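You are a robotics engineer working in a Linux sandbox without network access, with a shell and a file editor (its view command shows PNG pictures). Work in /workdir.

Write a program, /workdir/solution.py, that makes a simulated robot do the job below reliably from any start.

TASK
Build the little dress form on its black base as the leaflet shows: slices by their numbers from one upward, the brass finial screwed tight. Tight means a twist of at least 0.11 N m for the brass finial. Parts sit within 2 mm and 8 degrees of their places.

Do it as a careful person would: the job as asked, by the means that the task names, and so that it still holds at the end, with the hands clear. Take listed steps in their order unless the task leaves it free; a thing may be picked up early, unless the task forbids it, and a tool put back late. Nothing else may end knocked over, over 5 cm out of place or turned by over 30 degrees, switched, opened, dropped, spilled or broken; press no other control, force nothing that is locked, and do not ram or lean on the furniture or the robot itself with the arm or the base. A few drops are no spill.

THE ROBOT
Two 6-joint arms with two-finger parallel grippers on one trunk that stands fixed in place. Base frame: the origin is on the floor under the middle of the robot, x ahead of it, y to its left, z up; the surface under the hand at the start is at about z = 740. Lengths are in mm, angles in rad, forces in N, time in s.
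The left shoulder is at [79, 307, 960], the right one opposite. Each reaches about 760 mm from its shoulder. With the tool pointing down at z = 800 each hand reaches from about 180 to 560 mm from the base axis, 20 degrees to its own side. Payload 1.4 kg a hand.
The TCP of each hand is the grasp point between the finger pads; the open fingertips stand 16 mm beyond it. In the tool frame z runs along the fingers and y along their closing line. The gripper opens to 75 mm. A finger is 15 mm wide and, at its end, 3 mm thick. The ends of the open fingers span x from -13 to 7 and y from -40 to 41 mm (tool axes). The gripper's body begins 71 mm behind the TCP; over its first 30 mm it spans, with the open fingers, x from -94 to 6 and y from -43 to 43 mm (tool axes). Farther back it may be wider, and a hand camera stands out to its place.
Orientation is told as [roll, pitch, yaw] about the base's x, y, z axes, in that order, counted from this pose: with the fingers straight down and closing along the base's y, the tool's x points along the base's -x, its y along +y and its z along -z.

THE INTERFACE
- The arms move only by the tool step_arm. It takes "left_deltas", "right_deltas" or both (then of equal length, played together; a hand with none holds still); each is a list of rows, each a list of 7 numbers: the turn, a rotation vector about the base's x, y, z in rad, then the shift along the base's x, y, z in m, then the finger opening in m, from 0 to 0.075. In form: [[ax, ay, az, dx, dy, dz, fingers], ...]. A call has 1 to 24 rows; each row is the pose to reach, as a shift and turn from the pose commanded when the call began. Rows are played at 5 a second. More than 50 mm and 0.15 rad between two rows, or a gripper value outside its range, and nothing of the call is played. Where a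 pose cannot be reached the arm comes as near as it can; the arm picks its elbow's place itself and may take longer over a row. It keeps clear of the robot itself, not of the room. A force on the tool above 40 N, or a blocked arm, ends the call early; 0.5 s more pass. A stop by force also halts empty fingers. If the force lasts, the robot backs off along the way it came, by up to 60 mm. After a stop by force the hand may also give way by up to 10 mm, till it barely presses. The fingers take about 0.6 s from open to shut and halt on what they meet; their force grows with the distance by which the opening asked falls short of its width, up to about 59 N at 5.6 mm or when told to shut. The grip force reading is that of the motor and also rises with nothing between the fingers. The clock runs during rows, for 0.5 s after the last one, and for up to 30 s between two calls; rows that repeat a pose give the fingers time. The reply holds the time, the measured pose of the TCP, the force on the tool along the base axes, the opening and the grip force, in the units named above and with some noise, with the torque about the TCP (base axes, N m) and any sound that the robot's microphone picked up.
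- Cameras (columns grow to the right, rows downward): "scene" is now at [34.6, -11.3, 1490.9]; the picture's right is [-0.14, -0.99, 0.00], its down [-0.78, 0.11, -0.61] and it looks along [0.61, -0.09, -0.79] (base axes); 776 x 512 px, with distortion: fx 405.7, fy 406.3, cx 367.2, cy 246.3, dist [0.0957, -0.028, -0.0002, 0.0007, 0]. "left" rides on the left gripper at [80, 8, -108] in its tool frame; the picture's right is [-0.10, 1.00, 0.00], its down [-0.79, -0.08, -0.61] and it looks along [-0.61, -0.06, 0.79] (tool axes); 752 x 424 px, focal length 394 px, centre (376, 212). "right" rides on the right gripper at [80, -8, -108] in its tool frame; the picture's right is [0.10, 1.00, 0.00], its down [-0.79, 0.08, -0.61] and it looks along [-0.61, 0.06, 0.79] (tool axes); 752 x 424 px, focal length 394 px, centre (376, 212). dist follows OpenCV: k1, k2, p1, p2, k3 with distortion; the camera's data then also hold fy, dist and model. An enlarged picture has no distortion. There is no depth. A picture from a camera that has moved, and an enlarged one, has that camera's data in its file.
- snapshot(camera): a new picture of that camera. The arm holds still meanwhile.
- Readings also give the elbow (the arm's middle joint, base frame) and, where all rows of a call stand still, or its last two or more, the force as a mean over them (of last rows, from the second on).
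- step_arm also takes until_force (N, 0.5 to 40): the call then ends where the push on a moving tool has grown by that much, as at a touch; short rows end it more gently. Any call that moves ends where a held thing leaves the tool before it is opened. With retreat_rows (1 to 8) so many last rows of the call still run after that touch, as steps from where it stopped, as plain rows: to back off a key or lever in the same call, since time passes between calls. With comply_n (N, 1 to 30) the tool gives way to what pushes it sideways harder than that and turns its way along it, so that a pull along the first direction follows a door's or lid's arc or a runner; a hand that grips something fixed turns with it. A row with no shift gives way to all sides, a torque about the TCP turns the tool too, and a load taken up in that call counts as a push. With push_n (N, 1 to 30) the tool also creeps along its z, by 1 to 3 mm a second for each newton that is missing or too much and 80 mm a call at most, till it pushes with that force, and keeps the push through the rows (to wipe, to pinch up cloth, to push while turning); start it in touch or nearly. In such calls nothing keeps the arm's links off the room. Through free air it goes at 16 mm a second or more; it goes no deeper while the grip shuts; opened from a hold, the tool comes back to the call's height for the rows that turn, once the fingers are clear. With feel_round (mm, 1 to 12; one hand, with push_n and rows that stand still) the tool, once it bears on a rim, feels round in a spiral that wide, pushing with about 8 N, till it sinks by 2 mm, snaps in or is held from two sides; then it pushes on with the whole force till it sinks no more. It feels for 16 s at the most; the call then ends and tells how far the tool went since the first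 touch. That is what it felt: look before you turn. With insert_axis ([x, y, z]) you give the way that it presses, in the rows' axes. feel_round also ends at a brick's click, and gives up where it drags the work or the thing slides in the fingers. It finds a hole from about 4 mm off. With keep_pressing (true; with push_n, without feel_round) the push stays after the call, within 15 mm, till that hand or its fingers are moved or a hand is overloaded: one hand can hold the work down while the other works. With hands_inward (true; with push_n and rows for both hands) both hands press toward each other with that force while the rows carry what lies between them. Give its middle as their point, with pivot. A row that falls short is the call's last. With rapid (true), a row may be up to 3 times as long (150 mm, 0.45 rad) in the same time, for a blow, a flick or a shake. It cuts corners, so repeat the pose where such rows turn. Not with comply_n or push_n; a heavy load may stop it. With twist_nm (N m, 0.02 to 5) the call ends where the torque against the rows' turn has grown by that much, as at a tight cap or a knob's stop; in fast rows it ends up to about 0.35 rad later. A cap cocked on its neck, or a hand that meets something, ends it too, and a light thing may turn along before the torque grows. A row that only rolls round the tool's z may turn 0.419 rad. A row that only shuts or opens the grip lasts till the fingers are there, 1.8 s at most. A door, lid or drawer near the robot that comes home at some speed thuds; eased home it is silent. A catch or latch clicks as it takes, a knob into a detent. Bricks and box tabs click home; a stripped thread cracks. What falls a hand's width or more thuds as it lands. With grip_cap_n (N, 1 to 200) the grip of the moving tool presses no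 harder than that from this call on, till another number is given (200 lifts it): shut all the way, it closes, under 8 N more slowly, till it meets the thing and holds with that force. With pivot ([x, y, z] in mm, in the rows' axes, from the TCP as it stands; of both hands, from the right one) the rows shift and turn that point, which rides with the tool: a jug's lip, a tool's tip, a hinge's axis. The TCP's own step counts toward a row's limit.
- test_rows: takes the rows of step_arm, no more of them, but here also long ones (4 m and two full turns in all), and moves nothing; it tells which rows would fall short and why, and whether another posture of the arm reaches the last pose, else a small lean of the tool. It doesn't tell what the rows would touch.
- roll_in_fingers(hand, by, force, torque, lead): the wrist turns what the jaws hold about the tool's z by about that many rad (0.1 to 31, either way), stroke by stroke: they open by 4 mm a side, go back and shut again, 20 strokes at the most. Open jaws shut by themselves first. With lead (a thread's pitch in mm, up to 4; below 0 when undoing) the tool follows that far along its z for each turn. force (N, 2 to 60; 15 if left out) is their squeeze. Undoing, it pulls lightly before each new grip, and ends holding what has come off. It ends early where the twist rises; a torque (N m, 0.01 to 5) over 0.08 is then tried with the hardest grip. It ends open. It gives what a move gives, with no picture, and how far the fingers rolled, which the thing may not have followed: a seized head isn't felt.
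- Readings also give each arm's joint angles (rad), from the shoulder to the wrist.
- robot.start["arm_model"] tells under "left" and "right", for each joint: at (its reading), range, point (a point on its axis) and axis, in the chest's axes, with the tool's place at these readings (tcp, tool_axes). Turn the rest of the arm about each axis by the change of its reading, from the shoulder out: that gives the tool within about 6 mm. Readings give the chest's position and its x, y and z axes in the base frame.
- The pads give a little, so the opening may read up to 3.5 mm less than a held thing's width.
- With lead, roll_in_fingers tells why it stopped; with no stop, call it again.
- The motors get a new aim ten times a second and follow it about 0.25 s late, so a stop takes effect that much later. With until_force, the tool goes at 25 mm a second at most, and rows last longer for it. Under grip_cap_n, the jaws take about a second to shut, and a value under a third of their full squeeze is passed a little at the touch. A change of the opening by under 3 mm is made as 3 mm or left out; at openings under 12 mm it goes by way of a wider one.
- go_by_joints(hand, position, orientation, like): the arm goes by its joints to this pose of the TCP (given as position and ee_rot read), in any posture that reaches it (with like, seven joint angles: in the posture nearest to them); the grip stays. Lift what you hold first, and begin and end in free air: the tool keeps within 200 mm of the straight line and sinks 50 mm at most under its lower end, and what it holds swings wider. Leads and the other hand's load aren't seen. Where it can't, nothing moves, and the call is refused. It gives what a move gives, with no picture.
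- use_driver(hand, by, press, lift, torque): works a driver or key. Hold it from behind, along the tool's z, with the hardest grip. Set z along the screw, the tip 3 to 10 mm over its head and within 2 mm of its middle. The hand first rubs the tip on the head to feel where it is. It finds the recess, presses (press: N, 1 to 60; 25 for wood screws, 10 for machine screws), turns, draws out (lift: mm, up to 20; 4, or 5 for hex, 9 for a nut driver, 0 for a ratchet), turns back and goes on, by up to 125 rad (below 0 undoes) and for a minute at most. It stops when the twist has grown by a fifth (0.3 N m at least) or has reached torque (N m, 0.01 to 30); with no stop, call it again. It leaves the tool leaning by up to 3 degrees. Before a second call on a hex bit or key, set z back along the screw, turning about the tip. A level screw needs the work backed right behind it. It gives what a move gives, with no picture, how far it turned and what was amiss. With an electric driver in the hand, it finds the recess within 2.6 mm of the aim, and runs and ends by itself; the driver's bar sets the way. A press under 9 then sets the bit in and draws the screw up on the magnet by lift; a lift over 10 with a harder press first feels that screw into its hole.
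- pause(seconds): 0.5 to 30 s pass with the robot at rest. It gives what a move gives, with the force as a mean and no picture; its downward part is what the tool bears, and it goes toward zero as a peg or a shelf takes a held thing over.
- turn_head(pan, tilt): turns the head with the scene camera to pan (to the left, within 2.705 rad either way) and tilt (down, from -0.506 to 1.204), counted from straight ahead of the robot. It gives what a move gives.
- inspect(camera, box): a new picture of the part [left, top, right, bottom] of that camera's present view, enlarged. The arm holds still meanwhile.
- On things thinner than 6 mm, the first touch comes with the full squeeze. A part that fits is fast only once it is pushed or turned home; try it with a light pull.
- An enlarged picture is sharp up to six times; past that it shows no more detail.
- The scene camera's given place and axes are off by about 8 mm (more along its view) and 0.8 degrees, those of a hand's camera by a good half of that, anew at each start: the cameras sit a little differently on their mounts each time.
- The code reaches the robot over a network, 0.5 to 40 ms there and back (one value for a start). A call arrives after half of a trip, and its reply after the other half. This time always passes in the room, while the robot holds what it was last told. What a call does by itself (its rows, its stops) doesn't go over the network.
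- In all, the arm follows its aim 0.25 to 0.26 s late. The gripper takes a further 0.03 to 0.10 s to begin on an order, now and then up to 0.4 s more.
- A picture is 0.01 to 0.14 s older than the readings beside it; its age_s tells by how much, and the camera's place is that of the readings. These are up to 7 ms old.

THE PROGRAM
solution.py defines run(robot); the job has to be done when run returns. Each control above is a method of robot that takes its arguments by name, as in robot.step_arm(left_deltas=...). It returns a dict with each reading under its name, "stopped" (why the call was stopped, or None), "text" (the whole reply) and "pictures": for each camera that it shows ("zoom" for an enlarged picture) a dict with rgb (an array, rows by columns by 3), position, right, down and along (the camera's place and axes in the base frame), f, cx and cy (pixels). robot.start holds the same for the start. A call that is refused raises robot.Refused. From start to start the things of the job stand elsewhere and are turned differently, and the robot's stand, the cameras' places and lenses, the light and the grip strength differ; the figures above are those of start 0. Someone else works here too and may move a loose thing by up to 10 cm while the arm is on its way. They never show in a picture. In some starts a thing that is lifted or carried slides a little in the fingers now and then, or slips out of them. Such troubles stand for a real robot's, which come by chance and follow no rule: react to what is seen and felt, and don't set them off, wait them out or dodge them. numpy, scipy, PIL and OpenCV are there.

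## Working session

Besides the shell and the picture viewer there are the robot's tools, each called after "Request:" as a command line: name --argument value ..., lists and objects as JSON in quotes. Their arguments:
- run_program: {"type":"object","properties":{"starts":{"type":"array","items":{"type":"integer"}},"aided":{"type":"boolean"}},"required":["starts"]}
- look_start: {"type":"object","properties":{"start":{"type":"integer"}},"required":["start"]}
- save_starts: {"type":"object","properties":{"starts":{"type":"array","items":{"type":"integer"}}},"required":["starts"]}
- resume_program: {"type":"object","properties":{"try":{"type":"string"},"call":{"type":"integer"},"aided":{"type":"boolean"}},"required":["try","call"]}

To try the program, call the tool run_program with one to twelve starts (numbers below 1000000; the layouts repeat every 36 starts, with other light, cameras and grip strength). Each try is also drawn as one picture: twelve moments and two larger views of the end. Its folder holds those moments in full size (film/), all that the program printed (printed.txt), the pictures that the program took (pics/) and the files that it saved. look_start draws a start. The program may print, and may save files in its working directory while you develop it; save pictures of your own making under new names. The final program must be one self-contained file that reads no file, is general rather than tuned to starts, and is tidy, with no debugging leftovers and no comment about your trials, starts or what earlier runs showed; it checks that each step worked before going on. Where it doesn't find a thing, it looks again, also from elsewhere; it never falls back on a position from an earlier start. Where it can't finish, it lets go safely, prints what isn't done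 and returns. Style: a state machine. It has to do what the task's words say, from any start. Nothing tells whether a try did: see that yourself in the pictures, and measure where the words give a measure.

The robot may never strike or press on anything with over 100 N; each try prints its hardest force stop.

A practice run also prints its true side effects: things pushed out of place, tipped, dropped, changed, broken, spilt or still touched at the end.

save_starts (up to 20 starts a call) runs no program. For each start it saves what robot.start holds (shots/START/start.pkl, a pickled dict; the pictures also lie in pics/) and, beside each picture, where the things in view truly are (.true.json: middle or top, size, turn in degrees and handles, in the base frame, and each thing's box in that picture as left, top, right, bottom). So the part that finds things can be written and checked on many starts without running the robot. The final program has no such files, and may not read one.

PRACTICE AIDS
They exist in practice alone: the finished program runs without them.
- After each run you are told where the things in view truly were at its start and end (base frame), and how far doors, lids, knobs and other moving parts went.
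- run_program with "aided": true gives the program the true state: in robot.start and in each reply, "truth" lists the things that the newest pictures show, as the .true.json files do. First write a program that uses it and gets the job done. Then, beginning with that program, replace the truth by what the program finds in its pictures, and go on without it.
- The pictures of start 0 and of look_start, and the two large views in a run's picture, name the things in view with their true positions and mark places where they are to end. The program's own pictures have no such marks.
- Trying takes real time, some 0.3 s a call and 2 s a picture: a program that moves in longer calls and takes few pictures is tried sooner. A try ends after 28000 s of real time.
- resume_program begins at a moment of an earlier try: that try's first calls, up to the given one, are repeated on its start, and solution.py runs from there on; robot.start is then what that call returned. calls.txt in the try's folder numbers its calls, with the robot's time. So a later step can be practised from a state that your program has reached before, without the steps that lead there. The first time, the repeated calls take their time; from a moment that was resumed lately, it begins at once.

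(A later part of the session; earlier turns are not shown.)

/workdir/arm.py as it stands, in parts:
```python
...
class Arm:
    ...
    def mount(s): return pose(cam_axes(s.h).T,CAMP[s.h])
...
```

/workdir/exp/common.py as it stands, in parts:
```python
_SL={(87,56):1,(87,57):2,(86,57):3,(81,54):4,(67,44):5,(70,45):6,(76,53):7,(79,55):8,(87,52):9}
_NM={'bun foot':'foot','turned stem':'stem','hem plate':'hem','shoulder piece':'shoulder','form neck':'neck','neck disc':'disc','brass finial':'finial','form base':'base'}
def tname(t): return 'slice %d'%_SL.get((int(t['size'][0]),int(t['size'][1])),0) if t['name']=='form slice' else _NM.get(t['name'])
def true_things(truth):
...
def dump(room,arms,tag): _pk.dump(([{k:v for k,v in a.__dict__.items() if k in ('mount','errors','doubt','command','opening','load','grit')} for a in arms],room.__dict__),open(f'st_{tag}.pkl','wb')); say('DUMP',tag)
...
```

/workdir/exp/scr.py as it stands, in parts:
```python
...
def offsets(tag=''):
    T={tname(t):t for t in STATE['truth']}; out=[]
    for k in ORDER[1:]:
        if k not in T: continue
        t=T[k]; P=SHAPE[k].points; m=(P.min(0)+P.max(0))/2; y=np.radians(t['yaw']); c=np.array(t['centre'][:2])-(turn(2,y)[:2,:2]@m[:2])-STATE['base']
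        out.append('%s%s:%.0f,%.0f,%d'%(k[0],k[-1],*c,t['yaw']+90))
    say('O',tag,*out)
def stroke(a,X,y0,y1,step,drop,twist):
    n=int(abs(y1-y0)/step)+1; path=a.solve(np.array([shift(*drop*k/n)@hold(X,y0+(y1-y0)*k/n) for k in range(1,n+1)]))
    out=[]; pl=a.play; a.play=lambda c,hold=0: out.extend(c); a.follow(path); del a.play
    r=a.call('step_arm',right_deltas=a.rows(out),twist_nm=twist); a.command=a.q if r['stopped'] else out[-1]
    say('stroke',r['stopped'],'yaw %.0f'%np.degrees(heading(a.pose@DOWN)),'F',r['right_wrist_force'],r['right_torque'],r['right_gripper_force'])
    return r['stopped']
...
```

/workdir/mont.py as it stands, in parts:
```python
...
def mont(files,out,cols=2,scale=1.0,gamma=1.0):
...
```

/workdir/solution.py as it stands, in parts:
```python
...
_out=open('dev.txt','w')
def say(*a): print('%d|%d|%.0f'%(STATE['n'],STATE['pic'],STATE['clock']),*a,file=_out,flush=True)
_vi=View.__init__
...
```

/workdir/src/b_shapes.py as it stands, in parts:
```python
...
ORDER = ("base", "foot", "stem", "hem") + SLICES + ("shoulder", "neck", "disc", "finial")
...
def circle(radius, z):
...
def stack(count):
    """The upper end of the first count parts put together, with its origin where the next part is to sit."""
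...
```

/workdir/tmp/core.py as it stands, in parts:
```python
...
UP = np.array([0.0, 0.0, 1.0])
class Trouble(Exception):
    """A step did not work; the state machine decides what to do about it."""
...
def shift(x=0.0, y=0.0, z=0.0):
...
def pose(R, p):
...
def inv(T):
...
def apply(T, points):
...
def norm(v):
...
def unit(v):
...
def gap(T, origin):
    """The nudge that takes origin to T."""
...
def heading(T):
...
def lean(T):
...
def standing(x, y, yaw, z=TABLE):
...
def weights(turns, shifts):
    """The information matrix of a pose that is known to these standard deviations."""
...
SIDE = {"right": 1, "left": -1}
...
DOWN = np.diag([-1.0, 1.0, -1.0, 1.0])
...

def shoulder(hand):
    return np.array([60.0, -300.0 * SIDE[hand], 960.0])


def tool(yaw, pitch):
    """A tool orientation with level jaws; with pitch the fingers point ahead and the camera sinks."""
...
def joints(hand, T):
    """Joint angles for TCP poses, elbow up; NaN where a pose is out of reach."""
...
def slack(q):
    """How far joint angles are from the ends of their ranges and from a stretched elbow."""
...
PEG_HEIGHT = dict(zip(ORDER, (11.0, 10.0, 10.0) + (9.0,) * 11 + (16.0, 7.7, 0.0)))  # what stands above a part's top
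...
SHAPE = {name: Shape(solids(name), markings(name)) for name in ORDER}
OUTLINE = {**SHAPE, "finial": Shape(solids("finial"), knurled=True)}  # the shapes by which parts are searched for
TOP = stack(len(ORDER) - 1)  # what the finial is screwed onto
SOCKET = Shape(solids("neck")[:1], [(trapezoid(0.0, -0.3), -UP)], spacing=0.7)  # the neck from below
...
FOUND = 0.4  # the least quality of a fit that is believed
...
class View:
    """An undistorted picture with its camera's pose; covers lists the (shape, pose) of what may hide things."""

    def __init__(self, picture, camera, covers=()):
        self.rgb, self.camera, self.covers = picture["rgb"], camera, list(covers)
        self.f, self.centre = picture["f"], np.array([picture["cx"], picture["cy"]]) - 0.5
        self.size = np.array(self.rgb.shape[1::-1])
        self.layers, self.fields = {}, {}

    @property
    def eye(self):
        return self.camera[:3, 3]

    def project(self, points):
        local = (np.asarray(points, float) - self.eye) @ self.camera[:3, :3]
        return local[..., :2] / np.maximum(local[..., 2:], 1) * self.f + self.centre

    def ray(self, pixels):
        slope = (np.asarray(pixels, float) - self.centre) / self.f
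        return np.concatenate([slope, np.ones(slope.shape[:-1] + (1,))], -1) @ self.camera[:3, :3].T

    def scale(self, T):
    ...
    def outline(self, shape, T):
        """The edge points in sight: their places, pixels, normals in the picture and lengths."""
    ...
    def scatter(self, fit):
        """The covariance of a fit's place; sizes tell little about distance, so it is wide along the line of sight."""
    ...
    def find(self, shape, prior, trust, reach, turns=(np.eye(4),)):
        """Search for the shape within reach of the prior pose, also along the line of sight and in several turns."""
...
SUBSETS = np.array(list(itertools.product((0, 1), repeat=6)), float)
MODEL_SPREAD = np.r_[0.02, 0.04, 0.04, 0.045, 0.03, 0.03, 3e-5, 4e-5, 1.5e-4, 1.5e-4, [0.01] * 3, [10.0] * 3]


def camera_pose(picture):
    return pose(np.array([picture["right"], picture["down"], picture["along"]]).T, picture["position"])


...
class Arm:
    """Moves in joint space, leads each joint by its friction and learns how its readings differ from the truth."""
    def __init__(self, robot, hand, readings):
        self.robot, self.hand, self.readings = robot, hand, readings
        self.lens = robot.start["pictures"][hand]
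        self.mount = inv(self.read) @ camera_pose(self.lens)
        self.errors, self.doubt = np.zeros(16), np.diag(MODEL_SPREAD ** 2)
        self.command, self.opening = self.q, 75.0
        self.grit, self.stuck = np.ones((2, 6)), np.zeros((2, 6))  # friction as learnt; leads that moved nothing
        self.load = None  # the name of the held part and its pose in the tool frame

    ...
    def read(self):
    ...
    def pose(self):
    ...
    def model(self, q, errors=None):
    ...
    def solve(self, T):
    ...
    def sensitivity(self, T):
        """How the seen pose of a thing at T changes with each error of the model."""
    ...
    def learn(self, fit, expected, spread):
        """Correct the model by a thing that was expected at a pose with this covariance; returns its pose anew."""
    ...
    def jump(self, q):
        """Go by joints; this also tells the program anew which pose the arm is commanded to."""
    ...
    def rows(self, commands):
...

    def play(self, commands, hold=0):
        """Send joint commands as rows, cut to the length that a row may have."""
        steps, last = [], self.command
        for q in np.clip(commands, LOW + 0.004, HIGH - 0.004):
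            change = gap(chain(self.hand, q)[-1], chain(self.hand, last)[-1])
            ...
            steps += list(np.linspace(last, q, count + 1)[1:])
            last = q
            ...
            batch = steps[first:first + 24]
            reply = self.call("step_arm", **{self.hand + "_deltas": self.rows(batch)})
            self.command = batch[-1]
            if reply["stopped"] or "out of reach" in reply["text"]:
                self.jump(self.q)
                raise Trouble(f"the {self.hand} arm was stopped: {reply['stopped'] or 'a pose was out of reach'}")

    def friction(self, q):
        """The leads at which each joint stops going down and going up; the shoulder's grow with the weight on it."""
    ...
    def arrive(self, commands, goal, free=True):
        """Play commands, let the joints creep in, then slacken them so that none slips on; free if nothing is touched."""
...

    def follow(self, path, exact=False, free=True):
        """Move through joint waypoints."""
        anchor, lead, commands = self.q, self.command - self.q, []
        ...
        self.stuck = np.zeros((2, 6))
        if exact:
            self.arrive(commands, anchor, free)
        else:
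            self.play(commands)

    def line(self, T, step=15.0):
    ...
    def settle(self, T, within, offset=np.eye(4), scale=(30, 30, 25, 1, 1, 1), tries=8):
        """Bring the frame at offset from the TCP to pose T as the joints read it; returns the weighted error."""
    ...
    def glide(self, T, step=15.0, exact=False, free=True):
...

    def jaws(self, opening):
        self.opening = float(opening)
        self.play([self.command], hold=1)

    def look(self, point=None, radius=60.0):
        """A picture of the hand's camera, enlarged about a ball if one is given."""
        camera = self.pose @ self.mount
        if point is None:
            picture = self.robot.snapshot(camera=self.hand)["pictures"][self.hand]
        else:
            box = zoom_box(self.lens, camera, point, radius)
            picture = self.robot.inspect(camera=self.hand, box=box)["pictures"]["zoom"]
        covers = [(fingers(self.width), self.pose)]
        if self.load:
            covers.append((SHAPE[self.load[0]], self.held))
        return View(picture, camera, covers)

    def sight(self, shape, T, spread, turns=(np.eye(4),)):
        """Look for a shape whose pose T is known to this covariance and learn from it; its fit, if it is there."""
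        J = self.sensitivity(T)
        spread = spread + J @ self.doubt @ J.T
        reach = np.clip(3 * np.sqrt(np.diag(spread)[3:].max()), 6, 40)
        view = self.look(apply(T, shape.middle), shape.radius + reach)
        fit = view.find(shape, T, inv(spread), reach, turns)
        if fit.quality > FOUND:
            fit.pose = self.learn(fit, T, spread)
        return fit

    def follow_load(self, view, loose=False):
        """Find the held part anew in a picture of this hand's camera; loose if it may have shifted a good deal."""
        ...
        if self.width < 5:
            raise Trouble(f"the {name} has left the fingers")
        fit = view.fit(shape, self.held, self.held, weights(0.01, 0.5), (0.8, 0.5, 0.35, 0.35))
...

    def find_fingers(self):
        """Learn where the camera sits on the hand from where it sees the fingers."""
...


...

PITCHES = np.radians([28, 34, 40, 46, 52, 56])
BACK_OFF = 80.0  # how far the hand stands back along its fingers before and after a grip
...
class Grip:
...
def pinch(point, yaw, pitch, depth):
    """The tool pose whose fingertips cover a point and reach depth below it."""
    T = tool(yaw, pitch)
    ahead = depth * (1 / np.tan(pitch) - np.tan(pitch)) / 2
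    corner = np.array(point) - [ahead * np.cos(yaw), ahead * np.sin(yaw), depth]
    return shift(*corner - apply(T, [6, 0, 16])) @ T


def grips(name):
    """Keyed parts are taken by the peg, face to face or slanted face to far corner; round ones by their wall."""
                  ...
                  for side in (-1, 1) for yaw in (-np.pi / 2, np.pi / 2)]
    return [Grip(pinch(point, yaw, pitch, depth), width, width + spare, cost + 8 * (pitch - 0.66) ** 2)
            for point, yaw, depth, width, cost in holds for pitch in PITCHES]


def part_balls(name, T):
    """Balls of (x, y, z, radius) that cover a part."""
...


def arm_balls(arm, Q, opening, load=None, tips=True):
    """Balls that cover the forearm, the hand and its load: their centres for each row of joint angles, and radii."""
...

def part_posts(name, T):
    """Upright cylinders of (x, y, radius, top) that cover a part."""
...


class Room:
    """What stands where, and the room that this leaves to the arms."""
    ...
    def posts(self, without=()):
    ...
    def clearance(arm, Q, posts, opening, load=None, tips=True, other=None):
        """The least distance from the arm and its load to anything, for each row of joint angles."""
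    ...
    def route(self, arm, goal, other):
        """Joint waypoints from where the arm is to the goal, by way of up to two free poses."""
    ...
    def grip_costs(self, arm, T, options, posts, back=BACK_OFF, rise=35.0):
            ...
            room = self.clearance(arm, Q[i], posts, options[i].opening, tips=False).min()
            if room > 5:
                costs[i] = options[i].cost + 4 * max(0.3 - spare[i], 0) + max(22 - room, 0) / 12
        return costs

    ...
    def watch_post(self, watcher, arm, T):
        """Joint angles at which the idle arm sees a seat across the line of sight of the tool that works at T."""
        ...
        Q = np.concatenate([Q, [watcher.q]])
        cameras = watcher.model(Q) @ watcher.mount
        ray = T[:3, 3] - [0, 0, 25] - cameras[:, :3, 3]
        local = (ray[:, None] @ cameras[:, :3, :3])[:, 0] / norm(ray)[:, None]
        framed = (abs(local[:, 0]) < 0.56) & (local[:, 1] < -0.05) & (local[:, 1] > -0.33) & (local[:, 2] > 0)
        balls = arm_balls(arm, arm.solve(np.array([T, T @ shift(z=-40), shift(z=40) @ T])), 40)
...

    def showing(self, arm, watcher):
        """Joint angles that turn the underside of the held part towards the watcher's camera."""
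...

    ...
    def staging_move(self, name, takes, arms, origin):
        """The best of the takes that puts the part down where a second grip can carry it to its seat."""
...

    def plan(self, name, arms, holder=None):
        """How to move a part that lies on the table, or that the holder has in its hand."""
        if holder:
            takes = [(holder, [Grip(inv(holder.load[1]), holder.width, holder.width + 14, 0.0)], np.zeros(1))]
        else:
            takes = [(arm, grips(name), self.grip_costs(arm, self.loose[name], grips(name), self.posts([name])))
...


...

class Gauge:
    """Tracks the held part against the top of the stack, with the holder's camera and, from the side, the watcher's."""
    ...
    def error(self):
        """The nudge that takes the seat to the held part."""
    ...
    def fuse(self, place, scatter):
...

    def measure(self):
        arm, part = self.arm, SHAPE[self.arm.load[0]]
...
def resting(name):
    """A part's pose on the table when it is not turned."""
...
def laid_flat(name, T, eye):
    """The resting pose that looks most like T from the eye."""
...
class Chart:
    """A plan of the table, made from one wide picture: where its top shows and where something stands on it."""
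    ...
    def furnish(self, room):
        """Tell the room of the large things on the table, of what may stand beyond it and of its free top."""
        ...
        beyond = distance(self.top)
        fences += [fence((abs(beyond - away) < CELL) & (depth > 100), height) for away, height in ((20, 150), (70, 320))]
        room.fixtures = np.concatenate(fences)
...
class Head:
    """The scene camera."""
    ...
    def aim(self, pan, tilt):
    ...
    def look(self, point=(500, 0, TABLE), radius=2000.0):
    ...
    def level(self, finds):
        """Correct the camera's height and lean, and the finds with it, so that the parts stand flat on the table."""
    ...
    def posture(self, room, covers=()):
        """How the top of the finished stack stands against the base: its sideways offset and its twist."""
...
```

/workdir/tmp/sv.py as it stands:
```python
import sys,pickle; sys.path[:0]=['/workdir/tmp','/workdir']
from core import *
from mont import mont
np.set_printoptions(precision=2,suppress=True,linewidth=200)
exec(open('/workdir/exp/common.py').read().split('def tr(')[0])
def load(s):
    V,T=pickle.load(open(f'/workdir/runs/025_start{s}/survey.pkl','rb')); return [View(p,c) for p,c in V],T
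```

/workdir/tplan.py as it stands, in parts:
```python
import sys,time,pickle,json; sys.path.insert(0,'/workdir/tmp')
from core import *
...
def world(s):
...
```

```bash
cd /workdir; cat > tmp/t10.py <<'E'
import sys; sys.path.insert(0,'/workdir')
from tplan import *
np.set_printoptions(precision=2,suppress=True,linewidth=200)
for s,n in ((3,'hem'),(10,'foot'),(5,'finial'),(11,'finial'),(2,'finial'),(0,'finial')):
    room,arms=world(s)
    for k in ORDER[1:ORDER.index(n)]: room.loose.pop(k); room.built+=1
    T=room.loose[n]; print(s,n,T[:2,3].round(),'yaw',np.degrees(heading(T@inv(resting(n)))).round(),'fence y',room.fixtures[room.fixtures[:,3]==890][:,1].min().round(), 'x0',room.fixtures[(room.fixtures[:,3]==890)&(room.fixtures[:,1]<0)][:,0].min().round())
    out=[]
    for a in arms:
        for g in grips(n):
            at=T@g.pose; Q=a.solve(np.stack([at,at@shift(z=-40),at@shift(z=-80),shift(z=35)@at])); sl=slack(Q); c=room.clearance(a,Q,room.posts([n]),g.opening,tips=False)
            out.append((min(sl.min()*100-6,c.min()-5),a.hand,np.degrees([heading(at@DOWN),lean(at@DOWN)]).round(),sl,c.round(),Q[sl.argmin()]))
    for o in sorted(out,key=lambda o:-o[0])[:3]: print('   ',*o[1:])
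E
python3 tmp/t10.py
```

```text
3 hem [686. -18.] yaw 31.0 fence y -523.0 x0 453.0
    left [-38.  56.] [0.29 0.68 0.93 0.29] [ 3.  4. 24. 29.] [ 0.43  1.38  0.71  0.09  1.37 -0.14]
    left [-38.  52.] [-0.01  0.53  0.8  -0.04] [13. 15. 37. 38.] [ 0.43  1.45  0.38  0.42  1.39 -0.15]
    right [31. 52.] [0.36 0.7  0.94 0.35] [-5. 21. 21. 27.] [ 0.4   1.26  0.77  0.21  1.45 -0.09]
10 foot [262. 341.] yaw 123.0 fence y -484.0 x0 330.0
    left [-57.  28.] [0.38 0.44 0.45 0.44] [13.  3.  3. 13.] [-0.41  0.09  2.68  0.3   1.09 -1.39]
    left [-57.  34.] [0.37 0.42 0.29 0.43] [10.  1.  3. 10.] [-0.74 -0.09  2.51  0.83  0.99 -1.77]
    left [-57.  40.] [0.38 0.28 0.12 0.43] [ 7.  2. -1.  7.] [-0.85  0.01  2.49  0.88  0.91 -1.94]
5 finial [ 433. -519.] yaw 144.0 fence y -580.0 x0 396.0
    right [-36.  40.] [0.8  0.7  0.63 0.82] [ 4. 20. 41.  4.] [-0.49  0.21  2.43 -0.19  1.66  0.11]
    right [-126.   38.] [0.16 0.09 0.03 0.16] [ 7. 27. 50.  7.] [-0.25  0.9   1.2   1.31  2.18  2.03]
    right [54. 14.] [0.59 0.57 0.54 0.59] [1. 4. 2. 1.] [-0.57  0.65  1.51  0.97  1.33 -1.52]
11 finial [ 352. -600.] yaw 154.0 fence y -637.0 x0 333.0
    right [-116.   46.] [0.58 0.55 0.44 0.58] [-4. 20. 48. -4.] [-0.42  0.62  1.78  0.78  2.37  1.62]
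    right [64.  6.] [0.19 0.18 0.17 0.19] [-9. -3. -5. -2.] [-0.77  0.6   1.6   0.98  1.48 -1.89]
    right [-116.   38.] [0.71 0.63 0.55 0.71] [-18.   4.  31. -18.] [-0.5   0.56  1.78  0.76  2.23  1.51]
2 finial [ 543. -408.] yaw 58.0 fence y -466.0 x0 384.0
    right [-32.  46.] [1.06 0.99 0.89 1.06] [10. 26. 42. 10.] [-0.04  0.45  2.16 -0.2   1.93  0.37]
    right [-32.  38.] [1.12 1.1  1.09 1.12] [ 3. 16. 33.  3.] [-0.08  0.49  1.97  0.08  1.85  0.38]
    right [-32.  30.] [1.18 1.17 1.16 1.16] [-5.  6. 24. -5.] [-0.12  0.57  1.75  0.35  1.78  0.38]
0 finial [ 423. -564.] yaw -22.0 fence y -625.0 x0 417.0
    right [-112.   46.] [0.53 0.44 0.35 0.53] [12. 39. 67. 12.] [-0.28  0.88  1.32  1.05  2.37  1.71]
    right [-112.   38.] [0.59 0.52 0.45 0.59] [-1. 23. 49. -1.] [-0.35  0.82  1.34  1.    2.23  1.6 ]
    right [-22.  40.] [0.98 0.87 0.79 0.99] [-3.  6. 30. -3.] [-0.72  0.32  2.26 -0.12  1.35 -0.27]
```

```bash
cd /workdir/tmp; cat > t9.py <<'E'
from sv import *
ims=[]
for s in (4,3,2,5,11,9):
    V,T=load(s); v=V[0]; room=Room(); room.__dict__.update(pickle.load(open(f'room{s}.pkl','rb'))); im=np.uint8(255*(v.rgb/255)**.55); b=room.base[:3,3]
    c=v.project(b+[0,-540,40]).astype(int); c=np.clip(c,[110,110],v.size-110); im=cv2.resize(im[c[1]-110:c[1]+110,c[0]-110:c[0]+110],None,fx=2,fy=2,interpolation=cv2.INTER_CUBIC)
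    for z,col in ((0,(0,255,0)),(100,(255,0,0)),(150,(0,160,255))):
      for y in (-470,):
        for x in range(-100,301,50): cv2.circle(im,tuple(((v.project(b+[x,y,z])-c+110)*2).astype(int).tolist()),2,col,-1)
    ims.append(im[...,::-1])
mont(ims,'m1.png',3)
E
python3 t9.py
```

```text
(no output)
```

View /workdir/tmp/m1.png

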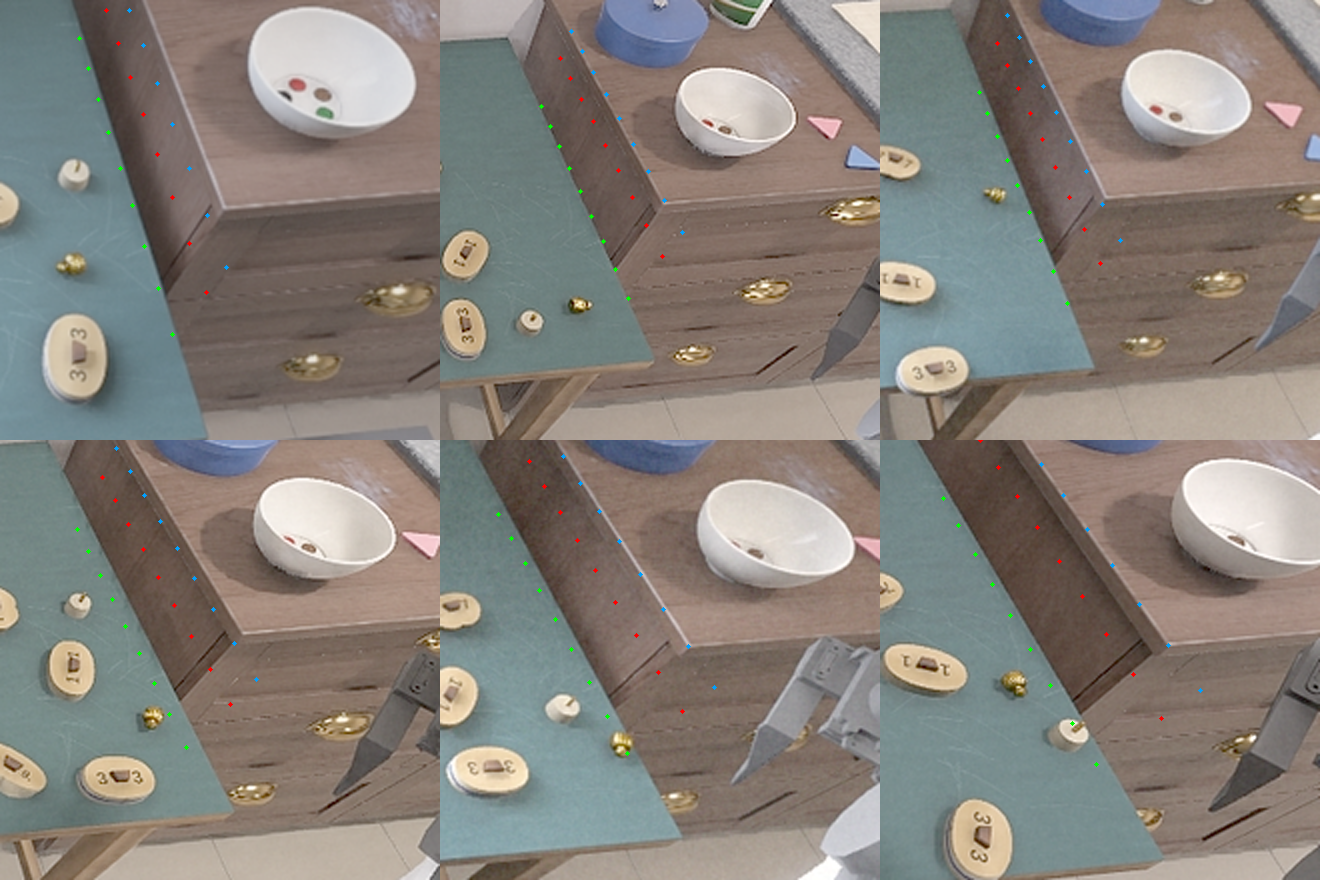

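```bash
cd /workdir/tmp; cat > t11.py <<'E'
from sv import *
from scipy.optimize import least_squares
D={4:((205,442),(222,208)),3:((211,358),(223,200)),2:((211,368),(225,205)),5:((229,372),(242,193)),11:((240,393),(252,206)),9:((280,418),(290,205))}
R=[]
for s,(a,b_) in D.items():
    V,T=load(s); v=V[0]; room=Room(); room.__dict__.update(pickle.load(open(f'room{s}.pkl','rb'))); b=room.base[:3,3]
    c=v.project(b+[0,-540,40]).astype(int); c=np.clip(c,[110,110],v.size-110); px=lambda p:np.array(p)/2-110+c
    r=v.ray(px(a)); P=v.eye+r*(740-v.eye[2])/r[2]; R.append((v,P,px(b_))); print(s,P.round(),(P-b).round())
f=lambda x:np.concatenate([v.project(P+x)-u for v,P,u in R]); o=least_squares(f,[100,-20,130]); print(o.x,f(o.x).round(1),np.sqrt(np.diag(inv(o.jac.T@o.jac))))
for h in (60,90,120,150):
    o=least_squares(lambda x:f([*x,h]),[100,-20]); print(h,o.x,o.cost)
E
python3 t11.py
```

```text
4 [ 192. -316.  740.] [-204. -468.   -0.]
3 [ 357. -500.  740.] [-193. -463.   -0.]
2 [ 297. -446.  740.] [-190. -466.    0.]
5 [ 308. -577.  740.] [-189. -482.    0.]
11 [ 237. -629.  740.] [-199. -480.    0.]
9 [ 231. -673.  740.] [-204. -480.    0.]
[181.1  -43.18 104.02] [ 1.1  2.  -0.1  0.  -0.6 -3.2 -0.7  1.6 -0.5 -1.4  0.5  0.4] [2.84 3.82 4.36]
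60 [207.74 -80.36] 55.44540336981683
90 [189.56 -55.01] 15.835195032106833
120 [171.48 -29.71] 17.955253633497605
150 [153.51  -4.48] 75.4247121316166
```

```bash
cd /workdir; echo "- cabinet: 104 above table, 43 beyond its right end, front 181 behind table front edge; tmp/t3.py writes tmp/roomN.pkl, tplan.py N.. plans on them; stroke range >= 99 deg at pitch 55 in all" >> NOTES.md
python3 - <<'E'
p='src/g_survey.py'; s=open(p).read()
s=s.replace("(depth > 100), height) for away, height in ((20, 150), (70, 320))]","(depth > 170), height) for away, height in ((44, 112), (100, 260))]")
open(p,'w').write(s)
p='src/e_plan.py'; s=open(p).read()
s=s.replace("PITCHES = np.radians([28, 34, 40, 46, 52, 56])","PITCHES = np.radians([14, 21, 28, 34, 40, 46, 50, 53, 56])")
s=s.replace("    ahead = depth * (1 / np.tan(pitch) - np.tan(pitch)) / 2\n","    ahead = min(depth * (1 / np.tan(pitch) - np.tan(pitch)) / 2, 5.0)\n")
s=s.replace("cost + 8 * (pitch - 0.66) ** 2)","cost + 10 * (pitch - 0.66) ** 2)")
s=s.replace('''            if room > 5:
                costs[i] = options[i].cost + 4 * max(0.3 - spare[i], 0) + max(22 - room, 0) / 12
''','''            if room > 0:
                costs[i] = options[i].cost + 4 * max(0.3 - spare[i], 0) + max(22 - room, 0) / 12 + max(6 - room, 0)
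''')
s=s.replace('''    def showing(self''','''    def lookout(self, arm, other, point, side):
        """Joint angles at which the hand's camera looks down at a point, from about this bearing off the shoulder."""
        away, bearing, height, askew = (axis.ravel() for axis in np.meshgrid(
            [120, 200, 280, 360, 440], np.arange(-1.2, 1.3, 0.15), [930, 980, 1040, 1100], [-0.3, 0, 0.3]))
        towards = point - shoulder(arm.hand)
        yaw = np.arctan2(towards[1], towards[0]) + bearing
        pitch = np.maximum(np.arctan2(away + 60, height + 110 - point[2]) - 0.45, 0)
        Q = arm.solve(shift(point[0] - away * np.cos(yaw), point[1] - away * np.sin(yaw), height) @ tool(yaw + askew, pitch))
        local = apply_each(inv(np.nan_to_num(arm.model(Q), nan=0.0) @ arm.mount + 1e-9 * np.eye(4)), point)
        room = self.clearance(arm, Q, self.posts(), arm.opening, other=arm_balls(other, other.q, other.opening))
        slope = local[:, :2] / local[:, 2:]
        costs = abs(bearing - side) + norm(local) / 200 + 2 * norm(slope - [0, -0.2])
        return Q[np.where((slack(Q) > 0.2) & (room > 70), costs, np.inf).argmin()]

    def showing(self''')
s=s.replace('''        local = apply_each(inv(np.nan_to_num(arm.model(Q), nan=0.0) @ arm.mount + 1e-9 * np.eye(4)), point)
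''','''        local = in_camera(arm, Q, point)
''')
s=s.replace('''def part_posts(''','''def in_camera(arm, Q, point):
    """A point in the frame of the hand's camera, for each row of joint angles."""
    cameras = arm.model(Q) @ arm.mount
    return ((point - cameras[:, :3, 3])[:, None] @ cameras[:, :3, :3])[:, 0]


def part_posts(''')
s=s.replace('''        cameras = watcher.model(Q) @ watcher.mount
        ray = T[:3, 3] - [0, 0, 25] - cameras[:, :3, 3]
        local = (ray[:, None] @ cameras[:, :3, :3])[:, 0] / norm(ray)[:, None]
''','''        ray = T[:3, 3] - [0, 0, 25] - (watcher.model(Q) @ watcher.mount)[:, :3, 3]
        local = unit(in_camera(watcher, Q, T[:3, 3] - [0, 0, 25]))
''')
open(p,'w').write(s)

p='src/d_arm.py'; s=open(p).read()
s=s.replace("[0.01] * 3, [10.0] * 3]","0.01, 0.01, 0.014, [12.0] * 3]")
s=s.replace('''    def play(self, commands, hold=0):
        """Send joint commands as rows, cut to the length that a row may have."""''','''    def play(self, commands, hold=0, **options):
        """Send joint commands as rows, cut to the length that a row may have; true if a twist limit ended them."""''')
s=s.replace('''self.rows(batch)})
            self.command = batch[-1]
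            if reply["stopped"] or "out of reach" in reply["text"]:
                self.jump(self.q)
''','''self.rows(batch)}, **options)
            self.command = self.q if reply["stopped"] else batch[-1]
            if "twist_nm" in options and "torque grew" in (reply["stopped"] or ""):
                return True
            if reply["stopped"] or "out of reach" in reply["text"]:
                self.jump(self.q)
''')
s=s.replace('''or 'a pose was out of reach'}")
''','''or 'a pose was out of reach'}")
        return False
''')
s=s.replace('''    def follow(self, path, exact=False, free=True):
        """Move through joint waypoints."""''','''    def follow(self, path, exact=False, free=True, **options):
        """Move through joint waypoints."""''')
s=s.replace('''        if exact:
            self.arrive(commands, anchor, free)
        else:
            self.play(commands)
''','''        return self.arrive(commands, anchor, free) if exact else self.play(commands, **options)
''')
s=s.replace('''    def jaws(self, opening):
        self.opening = float(opening)
        self.play([self.command], hold=1)
''','''    def jaws(self, opening):
        self.opening = min(float(opening), 75.0)
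        self.play([self.command], hold=1)

    def grip(self, width, force=200):
        """Shut the jaws on something that should be this wide."""
        self.opening = 0.0
        self.play([self.command], hold=1, **({} if force == self.force else {"grip_cap_n": force}))
        self.force = force
        if not width - 4.5 < self.width < width + 3:
            raise Trouble(f"the jaws shut to {self.width:.1f} mm on something {width:.1f} mm wide")

    def let_go(self, back=30.0):
        """Open the jaws a little and draw them off what they held."""
        self.jaws(self.width + 16)
        self.load = None
        self.glide(shift(z=5) @ self.pose @ shift(z=-back))
''')
s=s.replace("self.command, self.opening = self.q, 75.0","self.command, self.opening, self.force = self.q, 75.0, 200")
s=s.replace('''    def sight(self, shape, T, spread, turns=(np.eye(4),)):
        """Look for a shape whose pose T is known to this covariance and learn from it; its fit, if it is there."""
        J = self.sensitivity(T)
        spread = spread + J @ self.doubt @ J.T
        reach = np.clip(3 * np.sqrt(np.diag(spread)[3:].max()), 6, 40)
        view = self.look(apply(T, shape.middle), shape.radius + reach)
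        fit = view.find(shape, T, inv(spread), reach, turns)
        if fit.quality > FOUND:
            fit.pose = self.learn(fit, T, spread)
        return fit
''','''    def sight(self, shapes, T, what, covers=()):
        """Look for a thing that is charted at T, by any of these shapes, and learn from it; its pose for this arm."""
        J = self.sensitivity(T)
        spread = CHARTED + J @ self.doubt @ J.T
        reach = np.clip(3 * np.sqrt(np.diag(spread)[3:].max()), 6, 80)
        view = self.look(apply(T, shapes[0].middle), shapes[0].radius + reach)
        view.covers += covers
        fit = max((view.find(shape, T, inv(spread), reach) for shape in shapes), key=lambda fit: fit.quality)
        if fit.quality < FOUND or fit.length < 25:
            raise Trouble(f"the {what} is not where it was last seen")
        return self.learn(fit, T, spread)
''')
s=s.replace('''

def camera_pose''','''CHARTED = inv(weights([0.006, 0.006, 0.03], [1.5, 1.5, 0.8]))  # the covariance of a pose that the head has measured


def camera_pose''',1)
open(p,'w').write(s)

p='src/f_gauge.py'; s=open(p).read()
a=s.index('    def measure(self):')
s=s[:a]+'''    def from_side(self, name, T, covers, reach):
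        """The watcher's picture and its fits of the stack and of the part, which the holder's arm knows to be at T."""
        part, across = SHAPE[name], shift(*self.side_top[:3, 3] - self.top[:3, 3])
        view = self.watcher.look((T[:3, 3] + self.top[:3, 3]) / 2, max(part.radius + 4, 34))
        view.covers += [(shape, across @ at) for shape, at in covers]
        below = view.find(self.shape, self.side_top, weights([0.008, 0.008, 0.02], 1.0), 3)
        view.covers.append((self.shape, below.pose))
        return view, below, view.find(part, shift(*below.pose[:3, 3] - self.top[:3, 3]) @ T, weights(0.015, 2.0), reach)

    def measure(self):
        arm, name = self.arm, self.arm.load[0]
        self.spread = self.spread + np.eye(3) * 0.8 ** 2
        view = arm.look((arm.held[:3, 3] + self.top[:3, 3]) / 2, max(SHAPE[name].radius + 4, 34))
        arm.follow_load(view)
        fit = view.find(self.shape, self.top, weights([0.008, 0.008, 0.02], 1.5), 3)
        self.fuse(fit.pose[:3, 3], view.scatter(fit))
        side, below, above = self.from_side(name, arm.held, view.covers, 5)
        self.fuse(arm.held[:3, 3] - above.pose[:3, 3] + below.pose[:3, 3], side.scatter(above) + side.scatter(below))
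        return self.error

    def align(self, height, aside):
        """Bring the held part to this height over its seat and this far aside from it."""
        target = np.r_[0, 0, 0, aside, height]
        for tried in range(6):
            if norm((self.measure() - target) * ALIGNING) < 0.75 + 0.08 * tried:
                return
            self.arm.settle(shift(*target[3:]) @ self.goal, 0.64, self.arm.load[1], ALIGNING, 5)

    def sink(self, height, aside=(0, 0)):
        """Lower the held part towards this height; returns the height that it gets to."""
        self.arm.glide(shift(*np.r_[aside, height] - self.error[3:]) @ self.arm.pose, 3, True, False)
        return self.measure()[5]

    def seated(self, name):
        """Whether the watcher sees the released part on its seat."""
        covers = [(fingers(self.arm.width), self.arm.pose), (SHAPE[name], self.goal)]
        _, below, above = self.from_side(name, self.goal, covers, 11)
        return above.quality > 0.3 and abs(above.pose[2, 3] - below.pose[2, 3]) < 1.8


'''
s=s.replace('''class Gauge:''','''ALIGNING = np.array([18, 18, 15, 1, 1, 0.35])  # how much each error counts when a part is lined up with its peg


class Gauge:''')
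s=s.replace('''    @property
    def doubt(self):
        return np.sqrt(np.linalg.eigvalsh(self.spread[:2, :2]).max())

''','')
open(p,'w').write(s)
E
cat > src/h_wrench.py <<'E'
# ---------------------------------------------------------------- turning the finial

WRENCH_PITCH = np.radians(55)
KNURL = 21.8  # the finial's width where it is gripped


def knurl_grip(point, yaw):
    return shift(*point) @ pinch((0, 0, 8.5), yaw, WRENCH_PITCH, 5.0)


def stroke_range(room, arm):
    """The tool yaws, the lowest and the highest, between which an arm can turn the finial in one grip."""
    yaws = np.radians(np.arange(-120, 121, 3))
    Q = arm.solve(np.array([knurl_grip(room.seat("finial")[:3, 3] + 3 * UP, yaw) for yaw in yaws]))
    runs = ndimage.label((slack(Q) > 0.14) & (room.clearance(arm, Q, room.posts(), 42, tips=False) > 3))[0]
    yaws = yaws[runs == np.bincount(runs, runs > 0).argmax()] if runs.any() else np.zeros(1)
    spare = max(yaws[-1] - yaws[0] - 1.9, 0) / 2
    return yaws[0] + spare, yaws[-1] - spare


class Wrench:
    """An arm that grips the finial from the side and swings round it."""

    def __init__(self, arm, span, top):
        self.arm, (self.low, self.high) = arm, span
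        self.top, self.rise, self.yaw = top, 6.5, self.low  # the disc's top, the finial's height over it, the tool's yaw
        self.centres = {}  # where this arm finds the axis of the undisturbed stack, by the tool's yaw

    @property
    def point(self):
        return self.top[:3, 3] + self.rise * UP

    def centre(self, yaw):
        yaws = sorted(self.centres)
        return np.array([np.interp(yaw, yaws, axis) for axis in np.array([self.centres[y] for y in yaws]).T])

    def path(self, yaw, step, change=np.zeros(3)):
        shares = np.linspace(0, 1, int(abs(yaw - self.yaw) / step) + 2)[1:]
        return self.arm.solve(np.array([knurl_grip(self.point + t * change, self.yaw + t * (yaw - self.yaw)) for t in shares]))

    def measure(self):
        """Find the top of the stack and the finial on it."""
        view = self.arm.look(self.top[:3, 3] - 8 * UP, 44)
        view.covers.append((SHAPE["finial"], shift(z=self.rise) @ self.top))
        below = view.find(TOP, self.top, weights([0.01, 0.01, 0.05], 2.5), 7, turn(2, [-0.3, -0.15, 0, 0.15]))
        view.covers[-1] = TOP, below.pose
        above = view.find(SHAPE["finial"], below.pose @ shift(z=self.rise), weights(0.01, [0.3, 0.3, 2]), 3)
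        if min(below.quality, above.quality) < 0.33:
            raise Trouble("the finial is not to be seen on its stud")
        self.top = standing(*below.pose[:2, 3], heading(below.pose), below.pose[2, 3])
        self.rise = above.pose[2, 3] - below.pose[2, 3]

    def swing(self, yaw):
        """Go round the finial with open jaws and look at it from there."""
        change = self.centre(yaw) - self.centre(self.yaw) if self.centres else np.zeros(3)
        self.arm.follow(self.path(yaw, 0.12, change), exact=True)
        self.top, self.yaw = shift(*change) @ self.top, yaw
        self.measure()

    def take(self, yaw, force, within=1.6):
        self.swing(yaw)
        self.arm.settle(knurl_grip(self.point, yaw), within, tries=2)
        self.arm.grip(KNURL, force)

    def release(self):
        self.arm.jaws(42)

    def turn(self, yaws, **options):
        """Turn the gripped finial through these tool yaws, over the stack's axis; true if a twist limit ended it."""
        path = []
        for yaw in yaws:
            change = (self.centre(yaw) - self.top[:3, 3]) * [1, 1, 0] + (self.centre(yaw) - self.centre(self.yaw)) * UP
            steps = self.path(yaw, 0.08, change)
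            path += [*steps, steps[-1]]
            self.top, self.yaw = shift(*change) @ self.top, yaw
        stopped = self.arm.follow(path, free=False, **options)
        if stopped:
            self.yaw = heading(self.arm.pose @ DOWN)
            self.top = shift(*self.centre(self.yaw) - self.top[:3, 3]) @ self.top
        return stopped


E
cat > src/i_job.py <<'E'
# ---------------------------------------------------------------- the job

SEATED = 1.25  # the finial's height over the disc, as measured, below which it is about to bear on it
TWIST_LIMIT = 0.17  # N m, as the wrist reckons it
WIND_UP = np.radians(22)  # the stack gives 0.007 N m a degree, so this much spring shows a twist of over 0.15 N m
ROCKING = np.radians([36, -29, 23, -17, 12, -7, 3, 0])  # shares out the play of the joints between both ways
PATIENCE = 10  # setbacks for each part


def parked(arm):
    return shift(200, -520 * SIDE[arm.hand], 980) @ tool(-0.9 * SIDE[arm.hand], 0.1)


class Job:
    """A state machine: each state does one step, checks that it worked and returns the next state."""

    def __init__(self, robot):
        readings = dict(robot.start)
        self.robot, self.head, self.room = robot, Head(robot), Room()
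        self.arms = [Arm(robot, hand, readings) for hand in SIDE]
        self.arm, self.move, self.gauge, self.wrench = self.arms[0], None, None, None
        self.setbacks = dict.fromkeys(ORDER, 0)
        self.calibrated = self.threaded = self.tight = False

    def run(self, state):
        while state:
            try:
                state = state()
            except (Trouble, self.robot.Refused) as trouble:
                print(f"{self.name}: {trouble}")
                self.setbacks[self.name] += 1
                state = None if state == self.give_up else self.give_up if self.setbacks[self.name] > PATIENCE else self.recover

    @property
    def name(self):
        """The part that is next to go on."""
        return ORDER[self.room.built]

    def other(self, arm):
        return self.arms[arm is self.arms[0]]

    def travel(self, arm, q, exact=False):
        arm.follow(self.room.route(arm, q, self.other(arm)), exact)

    def park(self, arm):
        q = joints(arm.hand, parked(arm))
        if norm(q - arm.q) > 0.15:
            self.travel(arm, q)

    def make_room(self, poses):
        """Park the idle arm if it is near any of these tool poses."""
        idle = self.other(self.arm)
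        balls = arm_balls(self.arm, self.arm.solve(np.array([T @ shift(z=-b) for T in poses for b in (0, BACK_OFF)])), 75)
        if self.room.clearance(idle, idle.q, np.zeros((1, 4)), idle.opening, other=balls)[0] < 40:
            self.park(idle)

    def eyes(self):
        """The cameras that search the table, each brought to its place in turn."""
        for arm in self.arms:
            self.park(arm)
        for pan, tilt in ((-0.1, 0.98), (-0.7, 1.05), (0.5, 1.05)):
            self.head.aim(pan, tilt)
            yield self.head
        for arm in self.arms if self.calibrated else ():
            for aside in (0, 280):
                point = self.room.base[:3, 3] + [50, -aside * SIDE[arm.hand], 0]
                self.travel(arm, self.room.lookout(arm, self.other(arm), point, 0.5 * SIDE[arm.hand]), True)
                yield arm
            self.park(arm)

    # The states, in the order in which they are gone through.

    def begin(self):
        for arm in self.arms:
            arm.jump(joints(arm.hand, parked(arm)))
        return self.survey

    def survey(self):
        """Find the parts that are not charted, and any that have been moved."""
        room = self.room
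        for eye in self.eyes():
            names = ORDER[room.built:]
            finds = search(eye, names, [name for name in names if name not in room.loose], room.covers())
            if room.base is None and len(finds) > 8:
                self.head.level(finds)
            room.loose.update({find.name: laid_flat(find.name, find.pose, find.eye) for find in finds})
            if "base" in room.loose:
                room.base, room.built = room.loose.pop("base"), 1
                Chart(eye.look()).furnish(room)
            if all(name in room.loose for name in ORDER[room.built:]):
                break
        if self.name not in room.loose:
            raise Trouble("it is nowhere to be seen")
        return self.choose if self.calibrated else self.calibrate

    def calibrate(self):
        """Let each arm learn its errors by looking at its fingers and, from three sides, at the base."""
        for arm in self.arms:
            fingers_found = False
            for side in (0.0, -0.7, 0.7):
                self.travel(arm, self.room.lookout(arm, self.other(arm), self.room.base[:3, 3], side), True)
                fingers_found = fingers_found or arm.find_fingers()
                arm.sight([SHAPE["base"]], self.room.base, "base", self.room.covers())
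            self.park(arm)
        self.calibrated = True
        return self.choose

    def choose(self):
        self.move = self.room.plan(self.name, self.arms)
        self.arm = self.move.arm
        self.make_room([T @ self.move.grip.pose for T in (self.room.loose[self.name], self.move.goal)])
        return self.pick

    def pick(self):
        arm, name, grip, room = self.arm, self.name, self.move.grip, self.room
        shape, charted = SHAPE[name], room.loose[name]
        shapes = [shape, OUTLINE[name]] if name == "finial" else [shape]
        arm.opening = grip.opening
        self.travel(arm, arm.solve(charted @ grip.pose @ shift(z=-BACK_OFF)))
        covers = [cover for cover in room.covers() if cover[0] is not shape and norm((cover[1] - charted)[:2, 3]) < 200]
        del room.loose[name]
        arm.glide(arm.sight(shapes, charted, name, covers) @ grip.pose @ shift(z=-28))
        seen = arm.sight(shapes, charted, name, covers)
        arm.glide(shift(z=1) @ seen @ grip.pose, 8, exact=True)
        fit = arm.look(apply(seen, shape.middle), shape.radius + 3).find(shape, seen, weights([0.008, 0.008, 0.02], 1.5), 5)
        if fit.quality < 0.33:
            raise Trouble("it is not between the fingers")
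        arm.settle(fit.pose @ grip.pose, 1.2, tries=4)
        hold = inv(arm.pose) @ fit.pose
        arm.grip(grip.width)
        arm.glide(shift(z=35) @ arm.pose)
        arm.load = name, hold
        arm.follow_load(arm.look(apply(arm.held, shape.middle), shape.radius), loose=True)
        return self.find_key if name == "neck" else self.replan if self.move.final else self.put_down

    def find_key(self):
        """The neck looks the same all round, so the other hand looks at the socket in its underside."""
        arm, watcher = self.arm, self.other(self.arm)
        side = SIDE[watcher.hand]
        self.travel(watcher, watcher.solve(shift(300, -300 * side, 980) @ tool(0.9 * side, 1.1)))
        self.travel(arm, self.room.showing(arm, watcher), True)
        fit = watcher.look(arm.held[:3, 3], 32).find(SOCKET, arm.held, weights(0.03, 4), 14, turn(2, np.arange(36) * np.pi / 18))
        if fit.quality < FOUND:
            raise Trouble("its socket is not to be seen")
        arm.load = "neck", arm.load[1] @ turn(2, heading(inv(arm.held) @ fit.pose))
        return self.replan

    def replan(self):
        """Plan the rest of the move with the grip as it has turned out."""
        self.move = self.room.plan(self.name, self.arms, self.arm)
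        self.make_room([self.move.goal @ self.move.grip.pose])
        return self.carry if self.move.final else self.put_down

    def put_down(self):
        """Set the part on the table, where it can be taken in a better grip."""
        arm, name, goal = self.arm, self.name, self.move.goal
        self.travel(arm, arm.solve(shift(z=35) @ goal @ inv(arm.load[1])))
        arm.follow_load(arm.look(apply(arm.held, SHAPE[name].middle), SHAPE[name].radius), loose=True)
        arm.glide(shift(z=6) @ goal @ inv(arm.load[1]))
        arm.glide(shift(z=-2) @ goal @ inv(arm.load[1]), 3, True, False)
        held = arm.held
        arm.let_go()
        fit = arm.look(apply(held, SHAPE[name].middle), SHAPE[name].radius + 8).find(SHAPE[name], held, weights(0.03, 3), 8)
        arm.glide(arm.pose @ shift(z=-45))
        if fit.quality < FOUND:
            raise Trouble("it did not stay where it was put down")
        self.room.loose[name] = laid_flat(name, fit.pose, (arm.pose @ arm.mount)[:3, 3])
        return self.choose

    def carry(self):
        """Bring the part over the stack and the other hand's camera to its side."""
        arm, watcher, room, goal = self.arm, self.other(self.arm), self.room, self.move.goal
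        below, seat = stack(room.built), room.seat(self.name)
        above = shift(z=PEG_HEIGHT[ORDER[room.built - 1]] + 30) @ goal @ inv(arm.load[1])
        self.travel(arm, arm.solve(shift(*-20 * unit(above[:3, 2] * [1, 1, 0])) @ above))
        post = room.watch_post(watcher, arm, goal @ inv(arm.load[1]))
        if norm(post - watcher.q) > 0:
            self.travel(watcher, post, True)
        side_top = watcher.sight([below], seat, "stack")
        arm.follow_load(arm.look(arm.held[:3, 3], SHAPE[self.name].radius + 8), loose=True)
        self.gauge = Gauge(arm, watcher, below, arm.sight([below], seat, "stack"), side_top, inv(seat) @ goal)
        return self.insert

    def insert(self):
        """Line the part up and lower it till the peg has gone in, trying a little to each side if it has not."""
        arm, gauge, peg = self.arm, self.gauge, PEG_HEIGHT[ORDER[self.room.built - 1]]
        hover, depth = (4.5, 3.0) if self.name == "finial" else (2.5, 5.0)  # the thread takes the finial at a touch
        for aside in ((0, 0), (0, 0), (1.2, 0), (-1.2, 0), (0, 1.2), (0, -1.2)):
            arm.glide(shift(*aside, peg + hover + 1) @ gauge.goal @ inv(arm.load[1]), 10, True)
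            gauge.align(peg + hover, aside)
            height = gauge.sink(peg - depth, aside)
            if self.name == "finial":
                return self.thread
            if height < peg - 2:
                return self.seat
            arm.glide(shift(z=peg + 3 - height) @ arm.pose, 3, True)
        raise Trouble("it does not go onto the peg")

    def seat(self):
        if self.gauge.sink(-1) > 1.2 and self.gauge.sink(-3) > 2.5:
            raise Trouble("it does not go home")
        self.arm.let_go()
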